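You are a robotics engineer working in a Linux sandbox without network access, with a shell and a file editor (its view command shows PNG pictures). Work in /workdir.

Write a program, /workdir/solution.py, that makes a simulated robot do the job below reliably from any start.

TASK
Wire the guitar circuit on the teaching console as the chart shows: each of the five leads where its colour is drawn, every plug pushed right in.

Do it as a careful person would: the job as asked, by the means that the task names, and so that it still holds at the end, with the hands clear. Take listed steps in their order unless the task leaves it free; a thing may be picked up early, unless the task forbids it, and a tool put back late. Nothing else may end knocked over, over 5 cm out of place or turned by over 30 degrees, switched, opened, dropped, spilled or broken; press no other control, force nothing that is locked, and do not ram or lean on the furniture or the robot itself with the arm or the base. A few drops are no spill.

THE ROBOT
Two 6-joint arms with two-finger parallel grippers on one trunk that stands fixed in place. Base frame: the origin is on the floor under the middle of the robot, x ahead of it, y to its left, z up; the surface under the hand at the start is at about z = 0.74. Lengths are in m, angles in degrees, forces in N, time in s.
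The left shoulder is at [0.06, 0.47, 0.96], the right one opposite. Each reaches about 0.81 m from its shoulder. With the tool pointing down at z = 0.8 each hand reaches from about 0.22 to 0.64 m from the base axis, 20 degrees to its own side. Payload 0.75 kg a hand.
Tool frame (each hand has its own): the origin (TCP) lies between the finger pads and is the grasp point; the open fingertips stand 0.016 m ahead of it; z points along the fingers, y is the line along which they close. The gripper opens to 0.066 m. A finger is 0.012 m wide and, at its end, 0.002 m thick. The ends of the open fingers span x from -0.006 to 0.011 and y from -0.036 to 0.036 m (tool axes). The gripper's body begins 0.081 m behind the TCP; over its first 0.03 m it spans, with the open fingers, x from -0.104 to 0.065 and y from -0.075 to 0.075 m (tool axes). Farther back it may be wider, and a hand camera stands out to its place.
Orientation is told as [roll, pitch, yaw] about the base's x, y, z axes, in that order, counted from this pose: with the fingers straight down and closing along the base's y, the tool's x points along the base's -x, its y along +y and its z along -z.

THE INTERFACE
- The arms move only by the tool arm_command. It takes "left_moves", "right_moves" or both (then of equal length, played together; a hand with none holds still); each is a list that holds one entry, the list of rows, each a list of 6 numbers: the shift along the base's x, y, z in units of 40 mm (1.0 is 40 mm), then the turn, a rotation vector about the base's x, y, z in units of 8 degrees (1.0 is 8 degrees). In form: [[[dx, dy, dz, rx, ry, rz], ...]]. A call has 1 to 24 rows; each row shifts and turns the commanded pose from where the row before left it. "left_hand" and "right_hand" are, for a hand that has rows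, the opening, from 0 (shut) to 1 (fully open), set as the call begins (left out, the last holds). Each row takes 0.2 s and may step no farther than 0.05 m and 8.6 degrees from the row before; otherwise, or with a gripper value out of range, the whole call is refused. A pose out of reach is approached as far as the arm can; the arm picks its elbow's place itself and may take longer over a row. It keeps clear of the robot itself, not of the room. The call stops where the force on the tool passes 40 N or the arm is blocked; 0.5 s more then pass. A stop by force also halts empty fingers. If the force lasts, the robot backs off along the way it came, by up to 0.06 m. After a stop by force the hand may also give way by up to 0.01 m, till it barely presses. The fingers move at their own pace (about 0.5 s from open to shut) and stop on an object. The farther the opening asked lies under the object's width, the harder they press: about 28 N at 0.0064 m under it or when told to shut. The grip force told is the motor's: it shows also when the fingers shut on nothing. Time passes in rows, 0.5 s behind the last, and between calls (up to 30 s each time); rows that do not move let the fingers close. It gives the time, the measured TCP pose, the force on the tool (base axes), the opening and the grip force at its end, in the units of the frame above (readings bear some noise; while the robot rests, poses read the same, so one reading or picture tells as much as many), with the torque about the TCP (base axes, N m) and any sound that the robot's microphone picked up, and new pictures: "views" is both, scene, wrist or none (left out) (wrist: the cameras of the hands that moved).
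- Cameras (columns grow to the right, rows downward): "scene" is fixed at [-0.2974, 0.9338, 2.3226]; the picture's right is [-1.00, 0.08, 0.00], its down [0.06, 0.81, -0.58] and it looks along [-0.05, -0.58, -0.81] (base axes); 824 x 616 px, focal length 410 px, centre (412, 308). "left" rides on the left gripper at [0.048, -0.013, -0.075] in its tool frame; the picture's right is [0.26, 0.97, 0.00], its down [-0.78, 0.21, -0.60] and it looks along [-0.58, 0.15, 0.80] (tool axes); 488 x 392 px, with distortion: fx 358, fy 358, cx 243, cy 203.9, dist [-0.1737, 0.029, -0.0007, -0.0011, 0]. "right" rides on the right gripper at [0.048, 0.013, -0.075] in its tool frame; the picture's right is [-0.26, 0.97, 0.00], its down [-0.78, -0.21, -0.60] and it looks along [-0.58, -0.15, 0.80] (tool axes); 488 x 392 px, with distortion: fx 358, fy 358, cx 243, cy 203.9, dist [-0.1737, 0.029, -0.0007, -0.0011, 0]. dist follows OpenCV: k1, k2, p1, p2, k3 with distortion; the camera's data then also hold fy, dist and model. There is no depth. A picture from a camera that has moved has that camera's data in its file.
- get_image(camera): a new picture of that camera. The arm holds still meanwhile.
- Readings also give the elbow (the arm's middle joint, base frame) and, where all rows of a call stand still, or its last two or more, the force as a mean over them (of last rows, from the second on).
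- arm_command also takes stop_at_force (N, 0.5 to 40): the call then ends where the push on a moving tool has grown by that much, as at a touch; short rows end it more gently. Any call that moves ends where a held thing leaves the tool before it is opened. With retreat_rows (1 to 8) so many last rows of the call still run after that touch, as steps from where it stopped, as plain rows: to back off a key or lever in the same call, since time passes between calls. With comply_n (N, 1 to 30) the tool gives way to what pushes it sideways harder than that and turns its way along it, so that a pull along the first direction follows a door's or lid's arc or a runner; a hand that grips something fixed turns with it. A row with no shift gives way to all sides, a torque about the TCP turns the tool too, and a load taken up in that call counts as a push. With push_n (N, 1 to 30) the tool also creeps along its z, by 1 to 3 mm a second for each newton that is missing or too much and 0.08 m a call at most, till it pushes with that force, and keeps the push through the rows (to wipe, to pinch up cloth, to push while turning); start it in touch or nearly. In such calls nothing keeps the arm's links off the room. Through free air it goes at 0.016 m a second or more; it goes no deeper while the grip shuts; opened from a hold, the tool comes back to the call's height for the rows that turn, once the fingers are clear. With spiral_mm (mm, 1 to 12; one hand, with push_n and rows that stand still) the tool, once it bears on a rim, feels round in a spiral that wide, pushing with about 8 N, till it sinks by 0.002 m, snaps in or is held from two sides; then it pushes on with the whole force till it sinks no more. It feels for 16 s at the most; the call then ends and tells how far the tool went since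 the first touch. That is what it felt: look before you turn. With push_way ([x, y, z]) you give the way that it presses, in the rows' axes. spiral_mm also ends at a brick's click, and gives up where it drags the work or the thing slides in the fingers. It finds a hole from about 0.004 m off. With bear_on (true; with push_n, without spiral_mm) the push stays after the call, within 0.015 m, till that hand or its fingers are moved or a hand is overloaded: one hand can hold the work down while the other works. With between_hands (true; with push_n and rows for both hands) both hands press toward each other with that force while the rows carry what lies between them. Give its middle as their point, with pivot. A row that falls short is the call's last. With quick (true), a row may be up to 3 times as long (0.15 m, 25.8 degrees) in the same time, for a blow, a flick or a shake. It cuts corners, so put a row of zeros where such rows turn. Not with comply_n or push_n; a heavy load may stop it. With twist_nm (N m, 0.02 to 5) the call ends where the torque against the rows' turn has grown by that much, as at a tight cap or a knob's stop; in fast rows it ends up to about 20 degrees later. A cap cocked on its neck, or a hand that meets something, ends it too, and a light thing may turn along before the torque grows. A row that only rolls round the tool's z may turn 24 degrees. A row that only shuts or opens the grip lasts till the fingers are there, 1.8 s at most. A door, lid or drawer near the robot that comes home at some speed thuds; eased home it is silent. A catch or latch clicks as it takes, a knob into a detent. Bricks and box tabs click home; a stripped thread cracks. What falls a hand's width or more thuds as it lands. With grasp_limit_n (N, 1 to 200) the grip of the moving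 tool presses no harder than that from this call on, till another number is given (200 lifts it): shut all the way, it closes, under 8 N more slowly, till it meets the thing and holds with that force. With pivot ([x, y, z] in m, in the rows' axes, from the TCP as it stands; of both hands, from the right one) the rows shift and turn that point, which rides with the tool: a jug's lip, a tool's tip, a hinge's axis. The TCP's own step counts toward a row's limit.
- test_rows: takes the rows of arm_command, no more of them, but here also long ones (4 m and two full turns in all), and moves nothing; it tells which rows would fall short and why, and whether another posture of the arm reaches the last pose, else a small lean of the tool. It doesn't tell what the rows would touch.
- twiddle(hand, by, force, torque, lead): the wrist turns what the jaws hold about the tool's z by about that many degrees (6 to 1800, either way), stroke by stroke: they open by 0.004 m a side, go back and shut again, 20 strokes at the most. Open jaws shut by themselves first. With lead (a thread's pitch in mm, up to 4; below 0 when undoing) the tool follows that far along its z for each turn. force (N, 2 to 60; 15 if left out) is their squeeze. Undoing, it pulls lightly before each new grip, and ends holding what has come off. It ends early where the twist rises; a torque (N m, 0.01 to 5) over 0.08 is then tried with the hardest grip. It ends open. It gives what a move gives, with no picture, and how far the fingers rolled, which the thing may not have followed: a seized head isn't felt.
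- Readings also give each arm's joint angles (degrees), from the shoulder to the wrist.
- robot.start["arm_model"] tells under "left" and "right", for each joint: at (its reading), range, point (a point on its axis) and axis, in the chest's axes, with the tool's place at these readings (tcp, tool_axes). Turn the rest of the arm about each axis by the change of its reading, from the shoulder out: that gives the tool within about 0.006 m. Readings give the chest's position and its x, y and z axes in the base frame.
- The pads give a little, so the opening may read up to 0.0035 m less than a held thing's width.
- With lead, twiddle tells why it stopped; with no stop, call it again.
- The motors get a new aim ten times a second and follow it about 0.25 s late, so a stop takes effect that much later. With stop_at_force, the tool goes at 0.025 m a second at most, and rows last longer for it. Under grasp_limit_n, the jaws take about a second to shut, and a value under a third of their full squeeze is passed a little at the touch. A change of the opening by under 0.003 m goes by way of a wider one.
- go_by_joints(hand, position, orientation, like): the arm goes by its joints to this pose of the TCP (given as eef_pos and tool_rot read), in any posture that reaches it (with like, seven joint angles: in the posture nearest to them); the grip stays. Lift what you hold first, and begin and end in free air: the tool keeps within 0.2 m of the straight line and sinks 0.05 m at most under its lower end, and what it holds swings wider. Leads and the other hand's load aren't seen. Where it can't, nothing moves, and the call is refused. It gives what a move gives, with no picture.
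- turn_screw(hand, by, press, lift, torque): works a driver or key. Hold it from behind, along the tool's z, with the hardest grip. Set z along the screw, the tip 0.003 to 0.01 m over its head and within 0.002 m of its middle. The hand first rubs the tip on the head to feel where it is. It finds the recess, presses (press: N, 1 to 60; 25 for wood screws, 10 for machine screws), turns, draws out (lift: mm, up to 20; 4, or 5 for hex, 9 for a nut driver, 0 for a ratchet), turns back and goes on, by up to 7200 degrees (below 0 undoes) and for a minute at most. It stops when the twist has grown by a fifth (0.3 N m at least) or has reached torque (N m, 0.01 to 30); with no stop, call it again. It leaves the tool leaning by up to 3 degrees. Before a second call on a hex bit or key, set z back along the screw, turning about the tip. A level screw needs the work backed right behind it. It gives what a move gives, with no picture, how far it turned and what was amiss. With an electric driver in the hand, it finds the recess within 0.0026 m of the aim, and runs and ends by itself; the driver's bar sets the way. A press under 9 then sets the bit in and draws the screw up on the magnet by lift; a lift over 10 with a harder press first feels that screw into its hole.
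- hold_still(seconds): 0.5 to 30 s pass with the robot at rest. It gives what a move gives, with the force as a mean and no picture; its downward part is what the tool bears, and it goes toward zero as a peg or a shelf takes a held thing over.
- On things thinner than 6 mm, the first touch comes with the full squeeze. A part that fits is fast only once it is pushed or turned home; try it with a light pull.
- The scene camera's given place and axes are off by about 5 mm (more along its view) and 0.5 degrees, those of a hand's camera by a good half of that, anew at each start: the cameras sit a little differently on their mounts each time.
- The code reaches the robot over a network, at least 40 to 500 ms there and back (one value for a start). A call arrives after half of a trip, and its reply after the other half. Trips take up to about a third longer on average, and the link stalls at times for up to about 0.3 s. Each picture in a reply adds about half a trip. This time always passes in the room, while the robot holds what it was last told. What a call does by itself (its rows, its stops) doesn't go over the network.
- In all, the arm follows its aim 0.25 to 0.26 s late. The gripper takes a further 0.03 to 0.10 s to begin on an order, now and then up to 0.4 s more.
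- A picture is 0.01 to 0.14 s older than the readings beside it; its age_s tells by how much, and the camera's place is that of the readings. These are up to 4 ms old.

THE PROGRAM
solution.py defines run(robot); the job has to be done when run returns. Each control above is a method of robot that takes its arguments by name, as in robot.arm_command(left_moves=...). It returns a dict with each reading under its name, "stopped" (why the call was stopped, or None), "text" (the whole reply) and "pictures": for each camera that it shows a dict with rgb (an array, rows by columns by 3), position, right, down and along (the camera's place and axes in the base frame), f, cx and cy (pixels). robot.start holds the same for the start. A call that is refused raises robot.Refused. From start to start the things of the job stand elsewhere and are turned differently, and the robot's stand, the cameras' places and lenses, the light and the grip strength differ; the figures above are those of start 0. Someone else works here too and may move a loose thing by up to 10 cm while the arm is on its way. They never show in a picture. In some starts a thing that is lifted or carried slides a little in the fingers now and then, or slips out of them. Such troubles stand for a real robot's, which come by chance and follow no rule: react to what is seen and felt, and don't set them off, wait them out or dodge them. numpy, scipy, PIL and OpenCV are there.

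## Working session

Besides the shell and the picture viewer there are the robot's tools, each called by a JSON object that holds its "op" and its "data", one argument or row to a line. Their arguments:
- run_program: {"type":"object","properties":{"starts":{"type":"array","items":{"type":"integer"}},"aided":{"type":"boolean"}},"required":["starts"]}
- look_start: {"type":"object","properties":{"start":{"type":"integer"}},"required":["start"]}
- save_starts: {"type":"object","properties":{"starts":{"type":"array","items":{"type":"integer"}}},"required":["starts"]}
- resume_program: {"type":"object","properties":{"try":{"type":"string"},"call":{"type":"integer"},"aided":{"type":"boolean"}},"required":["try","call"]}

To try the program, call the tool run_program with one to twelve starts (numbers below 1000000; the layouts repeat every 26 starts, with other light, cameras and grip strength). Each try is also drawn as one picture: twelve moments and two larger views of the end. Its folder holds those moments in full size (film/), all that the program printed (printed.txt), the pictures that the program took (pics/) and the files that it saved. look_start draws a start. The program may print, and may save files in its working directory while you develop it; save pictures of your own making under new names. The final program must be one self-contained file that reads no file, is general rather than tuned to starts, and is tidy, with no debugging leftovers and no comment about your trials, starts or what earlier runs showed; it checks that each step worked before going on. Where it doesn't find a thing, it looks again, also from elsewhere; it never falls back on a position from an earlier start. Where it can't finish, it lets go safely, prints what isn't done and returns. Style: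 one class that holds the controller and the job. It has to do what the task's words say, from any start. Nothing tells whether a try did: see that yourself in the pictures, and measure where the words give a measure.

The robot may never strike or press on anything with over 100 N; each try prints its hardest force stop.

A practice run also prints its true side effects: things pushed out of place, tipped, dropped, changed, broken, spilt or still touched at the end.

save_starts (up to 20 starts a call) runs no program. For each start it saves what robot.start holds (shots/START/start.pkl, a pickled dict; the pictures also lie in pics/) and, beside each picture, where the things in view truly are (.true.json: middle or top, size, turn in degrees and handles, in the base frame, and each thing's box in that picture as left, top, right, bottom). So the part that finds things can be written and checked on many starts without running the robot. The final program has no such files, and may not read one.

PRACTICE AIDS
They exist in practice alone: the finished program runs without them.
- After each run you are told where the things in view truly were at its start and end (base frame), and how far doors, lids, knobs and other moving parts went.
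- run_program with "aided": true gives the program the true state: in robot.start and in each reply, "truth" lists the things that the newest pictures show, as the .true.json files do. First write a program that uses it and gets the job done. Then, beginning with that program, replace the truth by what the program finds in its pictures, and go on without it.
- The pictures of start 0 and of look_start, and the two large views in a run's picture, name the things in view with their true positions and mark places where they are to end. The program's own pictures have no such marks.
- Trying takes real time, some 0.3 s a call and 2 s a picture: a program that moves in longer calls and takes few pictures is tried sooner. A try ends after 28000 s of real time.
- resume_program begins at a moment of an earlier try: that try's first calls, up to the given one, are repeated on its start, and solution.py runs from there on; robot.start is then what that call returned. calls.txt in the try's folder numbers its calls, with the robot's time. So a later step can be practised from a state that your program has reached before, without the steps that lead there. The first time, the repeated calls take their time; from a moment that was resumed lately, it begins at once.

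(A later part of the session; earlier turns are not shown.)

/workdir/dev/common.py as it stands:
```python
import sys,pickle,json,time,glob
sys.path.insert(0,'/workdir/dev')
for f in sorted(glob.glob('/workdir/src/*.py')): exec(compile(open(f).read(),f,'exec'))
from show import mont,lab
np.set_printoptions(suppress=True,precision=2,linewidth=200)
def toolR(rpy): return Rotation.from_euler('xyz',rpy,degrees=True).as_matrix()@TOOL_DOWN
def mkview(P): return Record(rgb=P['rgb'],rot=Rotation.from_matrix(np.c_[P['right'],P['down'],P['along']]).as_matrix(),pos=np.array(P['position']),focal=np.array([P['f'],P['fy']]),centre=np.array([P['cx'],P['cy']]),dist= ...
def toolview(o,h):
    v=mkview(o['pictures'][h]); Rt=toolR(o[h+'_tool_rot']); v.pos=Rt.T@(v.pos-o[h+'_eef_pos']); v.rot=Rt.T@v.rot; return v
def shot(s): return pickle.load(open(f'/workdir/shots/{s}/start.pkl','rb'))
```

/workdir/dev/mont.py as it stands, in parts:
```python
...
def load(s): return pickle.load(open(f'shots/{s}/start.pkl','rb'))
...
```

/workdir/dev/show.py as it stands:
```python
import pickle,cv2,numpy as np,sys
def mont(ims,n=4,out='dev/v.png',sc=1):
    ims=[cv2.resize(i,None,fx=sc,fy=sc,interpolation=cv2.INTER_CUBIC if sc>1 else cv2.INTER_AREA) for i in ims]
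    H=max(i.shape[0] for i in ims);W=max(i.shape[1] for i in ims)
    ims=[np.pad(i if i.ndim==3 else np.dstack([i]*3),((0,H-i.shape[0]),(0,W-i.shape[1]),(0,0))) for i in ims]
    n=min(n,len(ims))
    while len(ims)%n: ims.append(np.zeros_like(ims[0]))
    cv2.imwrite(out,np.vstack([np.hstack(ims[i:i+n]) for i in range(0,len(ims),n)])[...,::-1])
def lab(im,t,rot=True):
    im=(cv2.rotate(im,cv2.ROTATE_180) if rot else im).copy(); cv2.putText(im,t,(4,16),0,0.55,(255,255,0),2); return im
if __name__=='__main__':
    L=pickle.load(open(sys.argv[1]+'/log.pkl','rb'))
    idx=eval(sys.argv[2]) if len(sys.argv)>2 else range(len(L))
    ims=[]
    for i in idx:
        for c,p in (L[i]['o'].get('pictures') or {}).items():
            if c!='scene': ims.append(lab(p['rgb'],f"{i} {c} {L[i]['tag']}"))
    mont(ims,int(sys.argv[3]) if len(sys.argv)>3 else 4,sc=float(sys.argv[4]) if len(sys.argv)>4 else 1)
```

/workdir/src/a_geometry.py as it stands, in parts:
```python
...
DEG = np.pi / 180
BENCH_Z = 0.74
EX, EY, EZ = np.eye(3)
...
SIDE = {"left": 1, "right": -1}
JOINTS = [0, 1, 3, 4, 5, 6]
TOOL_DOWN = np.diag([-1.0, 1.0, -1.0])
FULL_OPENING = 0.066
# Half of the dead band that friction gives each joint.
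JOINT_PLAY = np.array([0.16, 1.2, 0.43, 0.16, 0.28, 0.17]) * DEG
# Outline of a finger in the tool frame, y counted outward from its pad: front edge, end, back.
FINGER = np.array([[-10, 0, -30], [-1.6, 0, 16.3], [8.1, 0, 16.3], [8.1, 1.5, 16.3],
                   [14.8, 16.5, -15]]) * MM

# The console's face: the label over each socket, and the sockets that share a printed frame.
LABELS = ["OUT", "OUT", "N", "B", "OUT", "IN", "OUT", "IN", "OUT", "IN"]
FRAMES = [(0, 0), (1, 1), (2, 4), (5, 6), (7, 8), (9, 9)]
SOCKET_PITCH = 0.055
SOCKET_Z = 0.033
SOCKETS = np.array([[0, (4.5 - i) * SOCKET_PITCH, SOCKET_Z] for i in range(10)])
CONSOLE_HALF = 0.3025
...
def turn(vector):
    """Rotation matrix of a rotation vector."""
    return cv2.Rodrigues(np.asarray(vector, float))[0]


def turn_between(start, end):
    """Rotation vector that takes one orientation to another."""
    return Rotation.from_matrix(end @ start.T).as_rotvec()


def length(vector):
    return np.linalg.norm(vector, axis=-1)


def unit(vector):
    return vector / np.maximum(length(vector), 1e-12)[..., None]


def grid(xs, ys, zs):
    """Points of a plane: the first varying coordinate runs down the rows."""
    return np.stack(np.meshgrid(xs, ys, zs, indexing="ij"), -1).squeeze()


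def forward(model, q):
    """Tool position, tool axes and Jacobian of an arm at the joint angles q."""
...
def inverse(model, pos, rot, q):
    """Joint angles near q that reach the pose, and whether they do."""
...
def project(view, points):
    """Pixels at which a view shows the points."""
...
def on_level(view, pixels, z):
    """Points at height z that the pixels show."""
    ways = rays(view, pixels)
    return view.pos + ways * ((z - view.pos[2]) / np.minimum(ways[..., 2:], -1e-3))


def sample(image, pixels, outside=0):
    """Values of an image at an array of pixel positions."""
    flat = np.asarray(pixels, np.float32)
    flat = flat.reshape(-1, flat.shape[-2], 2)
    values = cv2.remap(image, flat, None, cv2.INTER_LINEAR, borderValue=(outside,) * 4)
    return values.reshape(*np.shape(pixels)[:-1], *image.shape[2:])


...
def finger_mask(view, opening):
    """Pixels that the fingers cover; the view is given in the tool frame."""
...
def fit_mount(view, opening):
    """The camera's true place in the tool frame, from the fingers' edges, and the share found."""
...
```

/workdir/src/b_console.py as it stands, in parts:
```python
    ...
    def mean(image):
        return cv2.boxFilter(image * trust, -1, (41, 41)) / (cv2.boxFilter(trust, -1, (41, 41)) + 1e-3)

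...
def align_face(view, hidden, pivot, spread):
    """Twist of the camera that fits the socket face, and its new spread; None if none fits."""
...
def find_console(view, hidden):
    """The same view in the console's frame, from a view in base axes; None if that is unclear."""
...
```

View /workdir/dev/v.png

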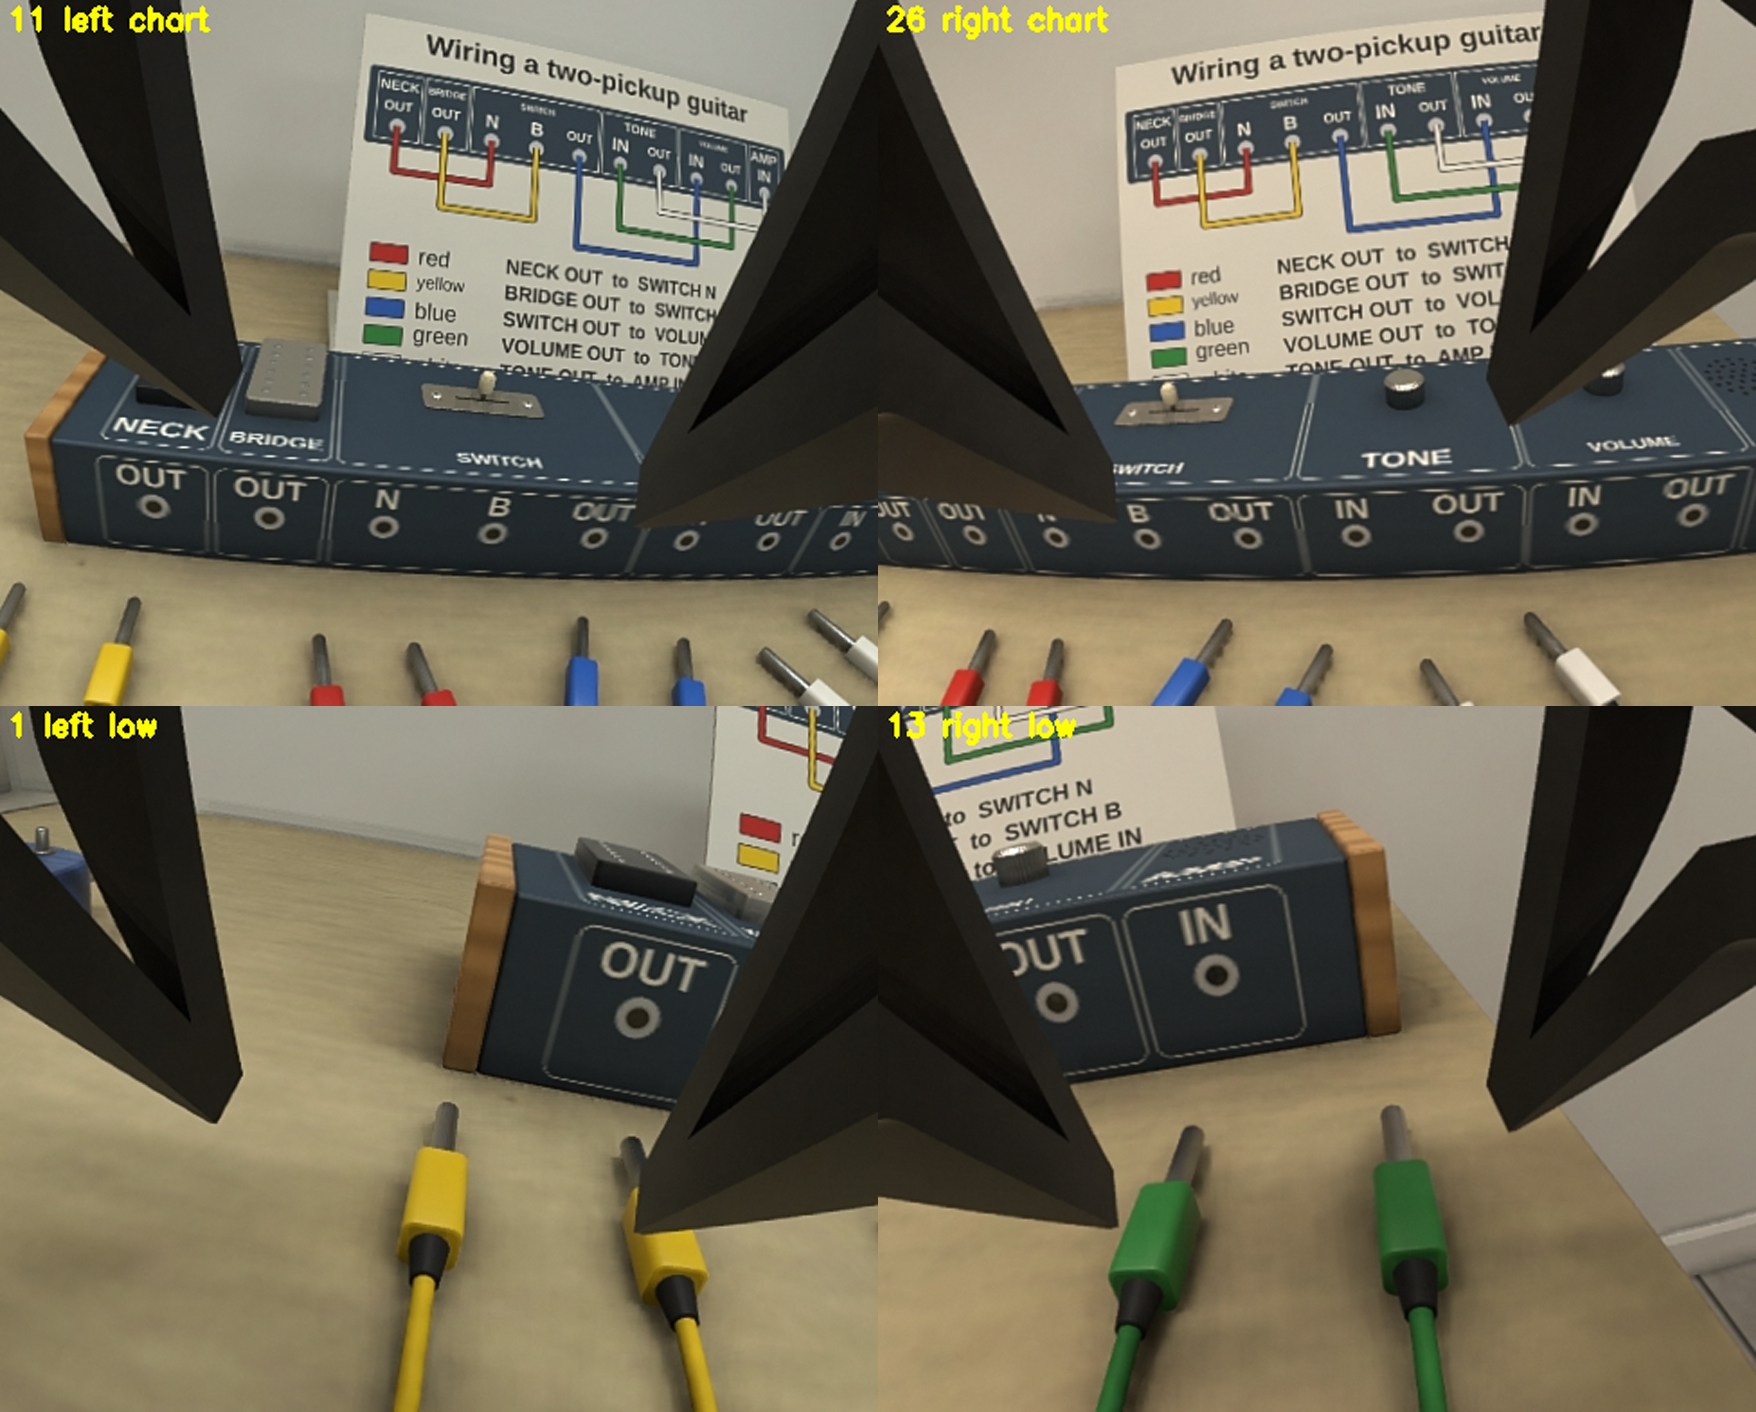

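```bash
cd /workdir/dev; cat > j1.py <<'E'
from common import *
from scipy.optimize import least_squares
C,c,ids=pickle.load(open('ba.pkl','rb')); L=pickle.load(open('../runs/007_start11/log.pkl','rb')); st=shot(11)
def model(h):
    m=st['arm_model'][h]; ch=np.array(st['chest position'])
    return Record(axes=unit(np.array(m['axis'])[JOINTS]),points=np.array(m['point'])[JOINTS]+ch,q0=np.array(m['at'])[JOINTS]*DEG,pos=np.array(m['tcp'])+ch,rot=Rotation.from_matrix(np.array(m['tool_axes']).T).as_matrix(),limits=np.array(m['range'])[JOINTS]*DEG)
for h in('left','right'):
    M=model(h); D=[]
    tv=toolview(st,h); mt=fit_mount(tv,.066)[0]
    for (R,t),i in zip(C,ids):
        if L[i]['h']!=h or i in(7,18): continue
        o=L[i]['o']; tv=toolview(o,h); Rt=R@tv.rot.T; pt=t-Rt@mt
        J=forward(M,L[i]['q'])[2]; e=np.r_[pt-o[h+'_eef_pos'],turn_between(toolR(o[h+'_tool_rot']),Rt)]
        D.append((J,e,toolR(o[h+'_tool_rot']),i)); print(i,h,o[h+'_eef_pos'],o[h+'_tool_rot'],'e',e[:3]*1e3,e[3:]/DEG,'tool',D[-1][2].T@e[3:]/DEG,'dq',np.linalg.solve(J,e)/DEG)
    W=np.r_[[1e3]*3,[2/DEG]*3]
    for name,fn,pr in(('joint',lambda J,R:J,[3*DEG]*6),('cart',lambda J,R:np.eye(6),[.01]*3+[.1]*3),('joint+cart',lambda J,R:np.c_[J,np.eye(6)[:,:3]],[3*DEG]*6+[.003]*3),('joint+cart+tool',lambda J,R:np.c_[J,np.eye(6)[:,:3],np.kron(np.eye(2),R)],[3*DEG]*6+[.003]*6+[2*DEG]*3)):
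        A=np.vstack([fn(J,R)*W[:,None] for J,e,R,i in D]); b=np.concatenate([e*W for J,e,R,i in D])
        x=np.linalg.solve(A.T@A+np.diag(1/np.array(pr)**2),A.T@b); r=(b-A@x).reshape(-1,6)
        print(name,'rms',np.sqrt((r**2).mean(0))*[1,1,1,.5,.5,.5],x[:6]/DEG,x[6:12]*1e3,x[12:]/DEG)
E
python3 j1.py
```

```text
1 left [0.4243, 0.2454, 0.8005] [-0.5, -29.5, -10.1] e [-4.27  2.69  0.68] [-2.45  0.43  2.78] tool [ 0.79 -0.04 -3.65] dq [-0.33 -0.85  1.45 -1.26 -1.28  4.7 ]
2 left [0.4272, 0.1611, 0.7977] [-0.2, -29.7, -9.9] e [-4.83  2.19  0.43] [-2.41  0.52  2.49] tool [ 0.91  0.09 -3.38] dq [-0.09 -0.91  1.65 -0.43 -1.42  3.91]
3 left [0.4289, 0.0808, 0.797] [0.2, -29.9, -10.3] e [-4.5   1.66 -1.2 ] [-2.36  0.46  2.46] tool [ 0.86  0.04 -3.33] dq [ 0.05 -0.74  1.75 -0.42 -1.58  4.07]
4 left [0.4283, 0.0209, 0.7959] [0.3, -30.1, -10.4] e [-4.25  1.69 -1.22] [-2.27  0.53  1.73] tool [ 1.15  0.13 -2.66] dq [-0.03 -1.    2.23  0.01 -2.07  3.09]
5 left [0.4892, 0.0825, 0.8348] [-0.1, -19.5, 0.1] e [-3.42 -0.62  1.88] [-2.22  1.1   1.62] tool [ 1.55  1.1  -2.27] dq [-0.37 -0.97  1.19  2.21 -0.95  0.74]
6 left [0.4917, 0.1574, 0.8416] [0.1, -19.8, -0.3] e [-2.92  0.26  2.01] [-2.56  0.88  1.94] tool [ 1.76  0.87 -2.69] dq [-0.57 -1.    1.17  2.55 -1.12  0.45]
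8 left [0.3831, 0.2384, 0.9283] [-0.2, -10.3, -14.6] e [-5.33 -3.9   3.14] [-2.3   0.32  2.14] tool [ 1.89 -0.28 -2.52] dq [ 0.1  -1.14  0.91  1.92 -0.82  1.52]
9 left [0.3807, 0.0812, 0.9161] [0.3, -10.1, -14.8] e [-7.26 -2.85 -0.67] [-2.33  0.27  1.57] tool [ 2.02 -0.32 -1.95] dq [ 0.32 -1.36  2.42  1.34 -2.58  1.83]
10 left [0.4495, 0.2205, 0.8384] [-1.3, -14.2, -54.9] e [-0.79 -0.3   3.56] [-2.14 -0.18  2.48] tool [ 0.44 -1.92 -2.63] dq [-0.48 -1.08  1.42  2.32 -1.64  0.4 ]
11 left [0.3803, 0.0988, 0.9468] [0.2, -30.7, -20.8] e [-3.3   1.    2.49] [-2.47  2.05  1.49] tool [ 1.85  1.05 -2.83] dq [-0.69 -0.99  0.54  3.4  -0.63 -0.36]
joint rms [1.16 1.01 1.67 0.16 0.7  0.19] [-0.35 -0.85  1.03  2.33 -1.    0.85] [] []
cart rms [1.6  2.05 1.67 0.12 0.57 0.44] [-0.23  0.01  0.06 -2.35  0.64  2.07] [] []
joint+cart rms [1.05 0.76 1.19 0.16 0.55 0.16] [-0.72 -0.02 -0.29  2.41 -0.85  0.34] [-6.41  1.88  0.24] []
joint+cart+tool rms [0.99 0.61 1.23 0.24 0.49 0.14] [-0.68 -0.02 -0.05  2.64 -0.88  0.19] [-4.    1.44  2.15  0.97 -0.18  0.11] [-0.07 -0.5  -0.08]
13 right [0.4183, -0.3242, 0.7937] [0.6, -28.7, 10.2] e [-0.83 -7.4  -0.07] [-0.1   0.04 -2.42] tool [1.24 0.04 2.08] dq [-0.42 -0.3   0.59 -2.13  0.96  3.86]
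14 right [0.4253, -0.2388, 0.7966] [-0.1, -29.4, 10.9] e [ 1.09 -8.64 -1.87] [ 0.15 -0.13 -1.8 ] tool [ 0.78 -0.16  1.63] dq [-0.81 -0.08  0.86 -3.09 -0.09  4.07]
15 right [0.4285, -0.162, 0.7975] [-0.2, -29.5, 10.9] e [ 1.55 -2.55 -6.58] [-0.83 -1.97 -4.47] tool [ 3.24 -1.77  3.31] dq [ 1.35  1.55 -0.31 -8.58  2.43 12.67]
16 right [0.4261, -0.0797, 0.7939] [-0.4, -29.5, 10.7] e [ 0.34 -7.48 -0.3 ] [-0.32  1.35 -1.79] tool [0.94 1.4  1.52] dq [-0.65 -0.33  0.14  2.21  1.16 -0.94]
17 right [0.4269, -0.0193, 0.7961] [-0.2, -29.7, 10.3] e [ 2.08 -6.91 -3.98] [-0.31  0.47 -1.72] tool [1.05 0.52 1.38] dq [-0.47  0.16  0.37 -0.01  0.5   1.18]
19 right [0.4928, -0.1575, 0.8427] [0.2, -20.2, 0.1] e [-1.42 -5.14 -0.68] [ 0.7   1.03 -1.14] tool [-0.27  1.02  1.31] dq [-0.7  -0.48  0.75  1.46 -0.01 -0.28]
20 right [0.4917, -0.2374, 0.8411] [0.3, -20.1, -0.1] e [-1.96 -4.57 -0.01] [ 0.65  1.01 -1.53] tool [-0.08  1.    1.66] dq [-0.64 -0.36  0.36  1.48  0.51 -0.09]
21 right [0.4895, -0.3202, 0.8425] [0.3, -20.3, -0.2] e [-1.73 -4.74  0.01] [ 1.1   1.03 -1.34] tool [-0.57  1.03  1.64] dq [-1.01 -0.31  0.21  2.54  0.46 -1.46]
22 right [0.3804, -0.3214, 0.9263] [0.7, -10.3, 15.2] e [-3.86 -0.13 -1.4 ] [ 1.13  0.69 -0.89] tool [-1.09  0.36  1.1 ] dq [-0.44 -0.41  0.76  1.53 -0.21 -0.25]
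23 right [0.3804, -0.1587, 0.9174] [-0.4, -9.8, 15.5] e [-3.44 -4.85 -1.99] [ 0.97  1.11 -0.58] tool [-1.11  0.81  0.77] dq [-0.77 -0.84  1.59  1.68 -0.76 -0.78]
24 right [0.3805, -0.0204, 0.9158] [-0.7, -10.0, 15.2] e [-2.29 -2.5  -2.54] [ 0.01  1.26 -0.5 ] tool [-0.25  1.21  0.54] dq [-0.31 -0.13  0.58  1.08  0.22 -0.01]
25 right [0.4497, -0.2203, 0.8383] [1.0, -15.0, 54.8] e [-1.63 -2.72  0.61] [ 0.85  0.27 -1.08] tool [-0.41 -0.56  1.22] dq [-0.5  -0.59  1.    1.25 -0.58 -0.26]
26 right [0.38, -0.1006, 0.9512] [-0.6, -31.0, 20.2] e [ 0.16 -4.97 -1.38] [-0.02  1.9  -1.12] tool [0.03 1.8  1.27] dq [-0.85 -0.07 -0.27  2.5   1.11 -1.33]
joint rms [0.83 1.5  1.82 0.35 0.93 0.75] [-0.63 -0.08  0.17  1.53  0.66 -0.2 ] [] []
cart rms [1.78 2.32 1.89 0.61 0.92 0.98] [-0.05 -0.28 -0.09  0.31  0.62 -1.57] [] []
joint+cart rms [0.8  1.5  1.79 0.35 0.8  0.72] [-1.   -0.03 -0.37  1.64  0.8  -0.7 ] [-4.04  0.5  -2.41] []
joint+cart+tool rms [0.64 1.51 1.77 0.35 0.77 0.69] [-0.95 -0.12 -0.05  2.07  0.53 -0.65] [-1.97 -0.65  0.2   0.71  0.74  1.58] [ 0.45 -0.39 -0.29]
```

```bash
cd /workdir; cat > src/m_controller.py <<'E'


# ---------------------------------------------------------------- the controller and the job

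class Failed(Exception):
    """A step did not work; the text says which."""


def tool_axes(heading=0.0, lean=LEAN, roll=0.0):
    """Tool axes with the fingers leaning forward along a heading, rolled about that heading."""
    return turn(heading * EZ) @ turn(roll * EX) @ turn(-lean * EY) @ TOOL_DOWN


def picture_view(picture):
    axes = np.c_[picture["right"], picture["down"], picture["along"]]
    return Record(rgb=picture["rgb"], rot=Rotation.from_matrix(axes).as_matrix(),
                  pos=np.array(picture["position"]), dist=np.array(picture["dist"], float),
                  focal=np.array([picture["f"], picture["fy"]]),
                  centre=np.array([picture["cx"], picture["cy"]]))


def placed(thing, pos, rot):
    """A view or plug, given in a frame with this pose, in the frame's parent."""
    return Record(**{**vars(thing), "pos": pos + rot @ thing.pos, "rot": rot @ thing.rot})


def relative(thing, pos, rot):
    """A view or plug in the frame with this pose."""
    return placed(thing, -rot.T @ pos, rot.T)


def arm_model(start, name):
    model, chest = start["arm_model"][name], np.array(start["chest position"])
    axes = Rotation.from_matrix(np.transpose(start["chest axes"])).as_matrix()
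    return Record(axes=unit(np.array(model["axis"])[JOINTS]) @ axes.T,
                  points=np.array(model["point"])[JOINTS] @ axes.T + chest,
                  q0=np.array(model["at"])[JOINTS] * DEG, limits=np.array(model["range"])[JOINTS] * DEG,
                  pos=axes @ model["tcp"] + chest,
                  rot=axes @ Rotation.from_matrix(np.transpose(model["tool_axes"])).as_matrix())


class Wiring:
    """Moves the arms, keeps track of where they truly are, and wires the console."""

    def __init__(self, robot):
        self.robot = robot
        self.arms = [Record(name=name, side=side, model=arm_model(robot.start, name),
                            offsets=slice(4 + 6 * i, 10 + 6 * i), located=False, plug=None,
                            play=np.c_[np.zeros(6), JOINT_PLAY], mounts=[],
                            play_spread=np.eye(2) * (JOINT_PLAY[:, None, None] * [0.5, 0.25]) ** 2)
                     for i, (name, side) in enumerate(SIDE.items())]
        # The console's place and heading in the base frame, then each arm's joint offsets.
        self.belief = np.r_[0.5, 0, BENCH_Z, np.zeros(13)]
        self.spread = np.diag(np.r_[0.3, 0.3, 0.003, 4 * DEG, JOINT_DOUBT, JOINT_DOUBT] ** 2)
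        self.seated = {}
        self.read(robot.start)
        for arm in self.arms:
            arm.aim = arm.q
            arm.camera = relative(picture_view(robot.start["pictures"][arm.name]),
                                  *forward(arm.model, arm.q)[:2])
            self.calibrate(arm)

    # ------------------------------------------------------------ where the hands are

    def read(self, reply):
        self.reply = reply
        for arm in self.arms:
            rot = Rotation.from_euler("xyz", reply[f"{arm.name}_tool_rot"], degrees=True).as_matrix()
            angles = np.array(reply[f"{arm.name}_joint angles"])[JOINTS] * DEG
            arm.q = inverse(arm.model, np.array(reply[f"{arm.name}_eef_pos"]), rot @ TOOL_DOWN, angles)[0]
            arm.force = np.array(reply[f"{arm.name}_force"])
            arm.width = reply[f"{arm.name}_width"]

    def pose(self, arm):
        """The tool's true position and axes in the console's frame."""
        pos, rot, _ = forward(arm.model, arm.q + self.belief[arm.offsets])
        back = turn(-self.belief[3] * EZ)
        return back @ (pos - self.belief[:3]), back @ rot

    def joints_for(self, arm, pos, rot, near):
        """Joint readings at which the tool truly has a pose, and whether the arm gets there."""
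        ahead, offsets = turn(self.belief[3] * EZ), self.belief[arm.offsets]
        q, reached = inverse(arm.model, self.belief[:3] + ahead @ pos, ahead @ rot, near + offsets)
        return q - offsets, reached

    def sensitivity(self, arm):
        """How the tool turns and shifts in the console's frame as the belief changes."""
        back, jacobian = turn(-self.belief[3] * EZ), forward(arm.model, arm.q + self.belief[arm.offsets])[2]
        slopes = np.zeros((6, len(self.belief)))
        slopes[3:, :3] = -back
        slopes[:, 3] = -np.r_[EZ, np.cross(EZ, self.pose(arm)[0])]
        slopes[:, arm.offsets] = np.vstack([back @ jacobian[3:], back @ jacobian[:3]])
        return slopes

    def calibrate(self, arm):
        """Fit the camera's place on its mount to the open fingers in the newest picture."""
        view = Record(**{**vars(arm.camera), "rgb": self.reply["pictures"][arm.name]["rgb"]})
        pos, share = fit_mount(view, arm.width)
        if share > 0.5:
            arm.mounts.append(pos)
            arm.camera.pos = np.median(arm.mounts, axis=0)

    def view(self, arm):
        """The hand's newest picture in the console's frame, with the pixels its fingers hide."""
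        view = Record(**{**vars(arm.camera), "rgb": self.reply["pictures"][arm.name]["rgb"]})
        view.hidden = finger_mask(view, arm.width)
        return placed(view, *self.pose(arm))

    def locate(self, arm):
        """Find the console anywhere in the newest picture, and so the hand's place before it."""
        view = self.view(arm)
        found = find_console(placed(view, self.belief[:3], turn(self.belief[3] * EZ)), view.hidden)
        if found is None:
            return False
        if not any(each.located for each in self.arms):
            self.belief[:2] += (view.pos - found.pos)[:2]
            view = self.view(arm)
        rot = found.rot @ view.rot.T
        lever = self.pose(arm)[0] - view.pos
        twist = np.r_[turn_between(view.rot, found.rot), found.pos + rot @ lever - view.pos - lever]
        slopes = self.sensitivity(arm)
        noise = np.diag([1.5 * DEG] * 3 + [0.006] * 3) ** 2
        gain = self.spread @ slopes.T @ np.linalg.inv(slopes @ self.spread @ slopes.T + noise)
        self.belief += gain @ twist
        self.spread -= gain @ slopes @ self.spread
        arm.located = True
        return True

    def align(self, arm):
        """Correct the belief by the socket face in the newest picture; tells whether it was seen."""
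        view, slopes = self.view(arm), self.sensitivity(arm)
        before = slopes @ self.spread @ slopes.T + PICTURE_NOISE
        fit = align_face(view, view.hidden, self.pose(arm)[0], before)
        if fit:
            gain = self.spread @ slopes.T @ np.linalg.inv(before)
            self.belief += gain @ fit.twist
            self.spread -= gain @ (before - fit.spread) @ gain.T
        return fit is not None

    # ------------------------------------------------------------ moving

    def command(self, arm, aims, **options):
        """Lead the commanded pose through these joint angles, then let the arm come to rest."""
        rows, (pos, rot, _) = [], forward(arm.model, arm.aim)
        for aim in aims:
            next_pos, next_rot, _ = forward(arm.model, aim)
            row = np.r_[(next_pos - pos) / 0.04, turn_between(rot, next_rot) / (8 * DEG)]
            parts = int(max(length(row[:3]), length(row[3:]))) + 1
            rows += [(row / parts).tolist()] * parts
            pos, rot = next_pos, next_rot
        rows.append([0.0] * 6)
        before = arm.q
        for first in range(0, len(rows), MOST_ROWS):
            last = options if first + MOST_ROWS >= len(rows) else {**options, "views": "none"}
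            self.read(self.robot.arm_command(**{f"{arm.name}_moves": [rows[first:first + MOST_ROWS]]}, **last))
            if self.reply["stopped"] or "out of reach" in self.reply["text"]:
                arm.aim = arm.q
                raise Failed(f"the {arm.name} arm was stopped")
        arm.aim = aims[-1]
        travel = length(arm.q - before)
        self.spread[arm.offsets, arm.offsets] += np.diag(JOINT_DRIFT ** 2 * (travel + 0.02))
        arm.play_spread[:, 0, 0] += PLAY_DRIFT ** 2 * (travel + 0.005)

    def move(self, arm, pos, rot, opening=None, look=False, pace=0.03):
        """Go straight to a pose, leading each joint by its play; with look, take a picture there."""
        start, start_rot = self.pose(arm)
        swing = turn_between(start_rot, rot)
        steps = int(max(length(pos - start) / pace, length(swing) / (6 * DEG))) + 1
        q, lead, aims, before = arm.q, arm.aim - arm.q, [], arm.q
        for share in np.arange(1, steps + 1) / steps:
            goal, reached = self.joints_for(arm, start + share * (pos - start), turn(share * swing) @ start_rot, q)
            if not reached:
                raise Failed(f"the {arm.name} arm cannot reach its goal")
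            way = np.clip((goal - q) * steps / (0.08 * DEG), -1, 1)
            lead = lead + np.abs(way) * (arm.play[:, 0] + np.sign(way) * arm.play[:, 1] - lead)
            q = goal
            aims.append(q + lead)
        options = {} if opening is None else {f"{arm.name}_hand": opening / FULL_OPENING}
        self.command(arm, aims, views="wrist" if look else "none", **options)
        self.learn_play(arm, np.sign(way) * (np.sign(way) * (arm.q - before) > 0.1 * DEG))

    def learn_play(self, arm, ways):
        """Update each joint's dead band (middle, half width) from how far it trails its aim."""
        for band, spread, lead, way in zip(arm.play, arm.play_spread, arm.aim - arm.q, ways):
            if abs(lead - band[0]) > band[1] and not way:
                way = np.sign(lead - band[0])
            if way:
                slope = np.array([1, way])
                gain = spread @ slope / (slope @ spread @ slope + (0.05 * DEG) ** 2)
                band += gain * (lead - slope @ band)
                spread -= np.outer(gain, slope @ spread)
        arm.play[:, 1] = np.clip(arm.play[:, 1], 0.3 * JOINT_PLAY, 2 * JOINT_PLAY)
E
python3 - <<'E'
p='/workdir/src/a_geometry.py'; s=open(p).read()
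s=s.replace('''JOINT_PLAY = np.array([0.16, 1.2, 0.43, 0.16, 0.28, 0.17]) * DEG
''','''JOINT_PLAY = np.array([0.16, 1.2, 0.43, 0.16, 0.28, 0.17]) * DEG
# How far a joint's true angle may lie from its reading, and how that and the middle of its dead
# band wander over a radian of the arm's travel.
JOINT_DOUBT = np.array([1, 1, 1, 2.5, 2, 2.5]) * DEG
JOINT_DRIFT = np.array([0.2, 0.25, 0.35, 0.5, 0.5, 0.5]) * DEG
PLAY_DRIFT = np.array([0.15, 0.4, 0.4, 0.3, 0.4, 0.3]) * DEG
PICTURE_NOISE = np.diag([0.1 * DEG] * 3 + [0.0002] * 3) ** 2
MOST_ROWS = 24
# The fingers lean forward so that the arms reach the console and the camera sees the socket.
LEAN = 30 * DEG
''')
open(p,'w').write(s)
E
cat > dev/logw.py <<'E'


import pickle, time, copy
np.set_printoptions(suppress=True, precision=2, linewidth=200)
LOG = []
class Spy:
    def __init__(s, robot): s.r = robot; s.start = robot.start; s.Refused = robot.Refused; s.job = None
    def __getattr__(s, name):
        f = getattr(s.r, name)
        def g(**k):
            import sys
            fr = sys._getframe(1); tags = []
            while fr and fr.f_code.co_name != 'run': tags.append(f"{fr.f_code.co_name}:{fr.f_lineno}"); fr = fr.f_back
            j = s.job; pre = None
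            if j is not None and LOG: LOG[-1]['post'] = snap(j)
            o = f(**k); LOG.append(dict(call=name, k=k, o=dict(o), tags=tags[::-1], h='left' if 'left_moves' in k or k.get('camera') == 'left' else 'right', tag=tags[min(2, len(tags) - 1)] if tags else '', notes=[])); return o
        return g
def snap(j):
    return dict(belief=j.belief.copy(), spread=j.spread.copy(), seated=dict(j.seated), arms=[dict(q=a.q.copy(), aim=a.aim.copy(), play=a.play.copy(), cam=a.camera.pos.copy(), camrot=a.camera.rot.copy(), pose=j.pose(a), plug=a.plug and dict(vars(a.plug))) for a in j.arms])
def note(*a):
    if LOG: LOG[-1]['notes'].append(a)
def save(spy):
    if spy.job is not None and LOG: LOG[-1]['post'] = snap(spy.job)
    pickle.dump(dict(start=dict(spy.start), log=LOG), open('log.pkl', 'wb'))
E
cat > dev/s1.py <<'E'
def run(robot):
    spy = Spy(robot); t0=time.time()
    try:
        j = spy.job = Wiring(spy)
        for a in j.arms:
            ok = j.locate(a); print(a.name, ok, ok and j.align(a), end='; ')
        def park(a): j.move(a, np.array([0.27, a.side*0.36, 0.99]) - j.belief[:3], tool_axes(0, 10*DEG))
        L,R = j.arms
        park(L); park(R)
        for a in j.arms:
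            for y,x,z,hd,ln in((0.15,-0.25,0.24,-8,12),(0.26,-0.22,0.2,-8,10),(0.13,-0.2,0.18,-8,30),(0.06,-0.16,0.27,-12,62)):
                try: j.move(a, np.array([x, a.side*y, z]), tool_axes(a.side*hd*DEG, ln*DEG), look=True)
                except Failed as e: print(e,y); continue
                j.calibrate(a)
                if not a.located: print('loc', j.locate(a), end=' ')
                if ln<60: print(int(j.align(a)), end=' ')
            park(a)
        print(j.belief[:3]*1000, j.belief[3:]/DEG, round(time.time()-t0))
    finally: save(spy)
E
cat src/*.py dev/logw.py dev/s1.py > solution.py
```

```text
(no output)
```

{"op": "run_program", "data": {
  "starts": [0,11],
  "aided": true
}}

```text
start 0: the program ran to its end; ended at 39 s after 12 calls; force stops 0; side effects: none; picture: runs/014_start0/film.png
truly, at the start (base frame, m): red lead middle [0.275, 0.134, 0.743]; red plug middle [0.401, 0.179, 0.746], turned -82.0 degrees; red plug middle [0.409, 0.125, 0.746], turned -82.0 degrees; yellow lead middle [0.319, 0.356, 0.743]; yellow plug middle [0.449, 0.326, 0.746], turned -115.0 degrees; yellow plug middle [0.427, 0.277, 0.746], turned -115.0 degrees; blue lead middle [0.344, 0.058, 0.743]; blue plug middle [0.476, 0.08, 0.746], turned -92.0 degrees; blue plug middle [0.474, 0.026, 0.746], turned -92.0 degrees; green lead middle [0.31, -0.146, 0.743]; green plug middle [0.442, -0.164, 0.746], turned -109.0 degrees; green plug middle [0.424, -0.215, 0.746], turned -109.0 degrees; white lead middle [0.31, -0.043, 0.743]; white plug middle [0.439, -0.008, 0.746], turned -86.0 degrees; white plug middle [0.442, -0.062, 0.746], turned -86.0 degrees
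truly, at the end (base frame, m): red lead middle [0.275, 0.134, 0.743]; yellow lead middle [0.319, 0.356, 0.743]; yellow plug middle [0.449, 0.326, 0.746], turned -115.0 degrees; blue lead middle [0.344, 0.058, 0.743]; blue plug middle [0.476, 0.08, 0.746], turned -92.0 degrees; blue plug middle [0.474, 0.026, 0.746], turned -92.0 degrees; green lead middle [0.31, -0.146, 0.743]; green plug middle [0.442, -0.164, 0.746], turned -109.0 degrees; green plug middle [0.424, -0.215, 0.746], turned -109.0 degrees; white lead middle [0.31, -0.043, 0.743]; white plug middle [0.439, -0.008, 0.746], turned -86.0 degrees; white plug middle [0.442, -0.062, 0.746], turned -86.0 degrees; knurled brass nut middle [0.485, 0.64, 0.745], turned -90.0 degrees
left True True; right True True; 1 1 1 1 1 1 [539.18  40.14 739.48] [ 0.1  -0.32 -0.29  0.24  1.28  1.12 -2.36 -0.57 -0.2   0.18  1.79  0.72 -2.01] 34

start 11: the program ran to its end; ended at 39 s after 12 calls; force stops 0; side effects: none; picture: runs/014_start11/film.png
truly, at the start (base frame, m): red lead middle [0.331, 0.055, 0.744]; red plug middle [0.46, 0.1, 0.746], turned -82.0 degrees; red plug middle [0.459, 0.055, 0.747], turned -76.0 degrees; yellow lead middle [0.34, 0.213, 0.743]; yellow plug middle [0.471, 0.242, 0.746], turned -89.0 degrees; yellow plug middle [0.472, 0.188, 0.746], turned -89.0 degrees; blue lead middle [0.344, 0.0, 0.744]; blue plug middle [0.476, -0.014, 0.746], turned -107.0 degrees; blue plug middle [0.462, -0.063, 0.746], turned -110.0 degrees; green lead middle [0.321, -0.308, 0.743]; green plug middle [0.454, -0.295, 0.746], turned -96.0 degrees; green plug middle [0.449, -0.349, 0.746], turned -96.0 degrees; white lead middle [0.349, -0.215, 0.743]; white plug middle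 [0.454, -0.133, 0.746], turned -64.0 degrees; white plug middle [0.478, -0.181, 0.746], turned -64.0 degrees
truly, at the end (base frame, m): blue lead middle [0.344, 0.0, 0.744]; blue plug middle [0.462, -0.063, 0.746], turned -110.0 degrees; green lead middle [0.321, -0.308, 0.743]; green plug middle [0.454, -0.295, 0.746], turned -96.0 degrees; green plug middle [0.449, -0.349, 0.746], turned -96.0 degrees; white lead middle [0.349, -0.215, 0.743]; white plug middle [0.454, -0.133, 0.746], turned -64.0 degrees; hand rest middle [0.482, 0.655, 0.745], turned 0.0 degrees
left True True; right True True; 1 1 1 1 1 1 [539.36 -63.42 739.43] [-0.27 -0.37 -0.45  0.16  2.78 -0.78  0.15 -0.85 -0.29  0.33  1.78  1.   -0.43] 35
```

```bash
cd /workdir; sed -i "s|L=pickle.load(open(sys.argv\[1\]+'/log.pkl','rb'))|L=pickle.load(open(sys.argv[1]+'/log.pkl','rb')); L=L['log'] if isinstance(L,dict) else L|" dev/show.py; python3 dev/show.py runs/014_start0 "range(12)" 4 0.95
```

```text
(no output)
```

View /workdir/dev/v.png

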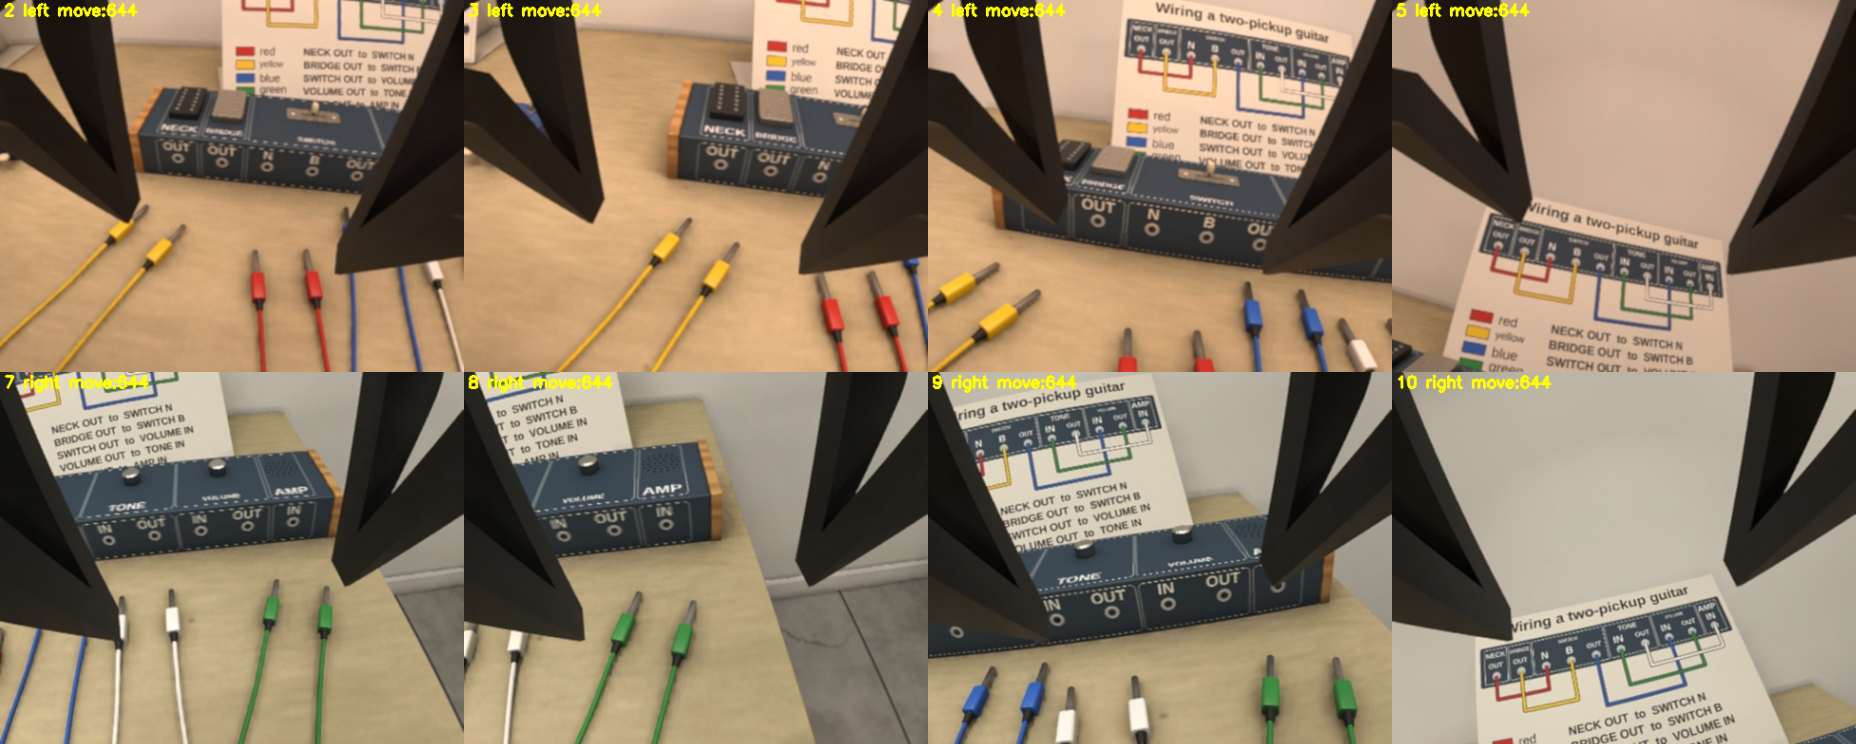

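```bash
cd /workdir/dev; cat > cs.py <<'E'
from common import *
SV=pickle.load(open('sv.pkl','rb')); S={}; B=[]; ims=[]
ORG={}
for (s,h),(v,m) in SV.items():
    if h=='left':
        d=mkview(shot(s)['pictures'][h]); ring=SOCKETS[2]; 
        px=project(v,ring); o=on_level(d,px[None],.773)[0]-ring; ORG[s]=o
print({s:(o[:2]*1000).round().astype(int).tolist() for s,o in ORG.items()})
for (s,h),(v,m) in SV.items():
    T=json.load(open(glob.glob(f'../shots/{s}/pics/*{h}*.true.json')[0]))['things']
    lg=np.log(v.rgb.astype('f4')+6); F=np.dstack([lg[...,0]-lg[...,1],lg[...,2]-lg[...,1],lg.mean(-1)])
    px=project(v,grid(np.linspace(-.25,-.01,30),np.linspace(-.3,.3,60),0)); ok=sample((~m).astype('f4'),px)>.99
    b=np.median(sample(F,px)[ok],0); B.append(np.r_[b,np.median(sample(v.rgb,px)[ok],0)]); F=F-b
    ims.append(lab(v.rgb,f'{s}{h}'))
    for t in T:
        if 'plug' in t['name'] and 'box' in t:
            x0,y0,x1,y1=t['box']; x0-=8;y0-=8;x1+=8;y1+=8
            if min(x0,y0)<0 or x1>487 or y1>391 or m[y0:y1,x0:x1].any(): continue
            f=F[y0:y1,x0:x1].reshape(-1,3); c=t['name'][:-5]
            d=dict(red=[1,0,0],yellow=[0,-1,0],blue=[-.6,.8,0],green=[-1,-.3,0],white=[0,.7,.7])[c]
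            k=np.argsort(-(f@d))[:60]; S.setdefault(c,[]).append(np.median(f[k],0))
print('bench',np.percentile(B,[0,10,50,90,100],axis=0))
for c,x in S.items(): print(c,len(x)); print(np.percentile(x,[0,10,50,90,100],axis=0).T)
mont(ims[:30],6,'v.png',.62)
E
python3 cs.py
```

```text
{0: [555, 51], 1: [467, -162], 2: [534, -57], 3: [549, -63], 4: [480, -4], 5: [545, -174], 6: [531, 41], 7: [543, -54], 8: [539, -164], 9: [527, -167], 10: [537, -55], 11: [553, -50], 12: [542, -45], 13: [521, -78], 14: [540, -67], 15: [540, -176], 16: [542, -3], 17: [550, -12], 18: [533, -125], 19: [543, 43], 20: [528, 40], 21: [544, -50], 22: [509, -104], 23: [540, 41], 24: [533, -64], 25: [517, -14]}
bench [[  0.01  -0.31   4.83 135.   124.    98.  ]
 [  0.05  -0.28   4.9  145.6  135.8  101.8 ]
 [  0.09  -0.24   5.02 167.   156.   123.  ]
 [  0.13  -0.18   5.18 202.2  180.9  144.8 ]
 [  0.22  -0.15   5.23 205.   190.   157.  ]]
red 44
[[ 0.91  0.94  1.01  1.05  1.09]
 [-0.02  0.09  0.12  0.12  0.13]
 [-1.05 -0.66 -0.6  -0.51 -0.49]]
yellow 35
[[ 0.02  0.07  0.09  0.13  0.13]
 [-1.25 -1.19 -1.05 -0.93 -0.72]
 [-0.7  -0.59 -0.23 -0.09 -0.04]]
green 32
[[-0.82 -0.79 -0.77 -0.73 -0.71]
 [-0.42 -0.4  -0.37 -0.36 -0.34]
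 [-0.64 -0.58 -0.51 -0.46 -0.44]]
white 30
[[-0.13 -0.11 -0.08 -0.07 -0.06]
 [ 0.17  0.18  0.2   0.25  0.26]
 [ 0.33  0.4   0.49  0.57  0.59]]
blue 13
[[-0.59 -0.58 -0.55 -0.54 -0.54]
 [ 0.76  0.77  0.8   0.81  0.83]
 [-0.48 -0.43 -0.32 -0.3  -0.28]]
```

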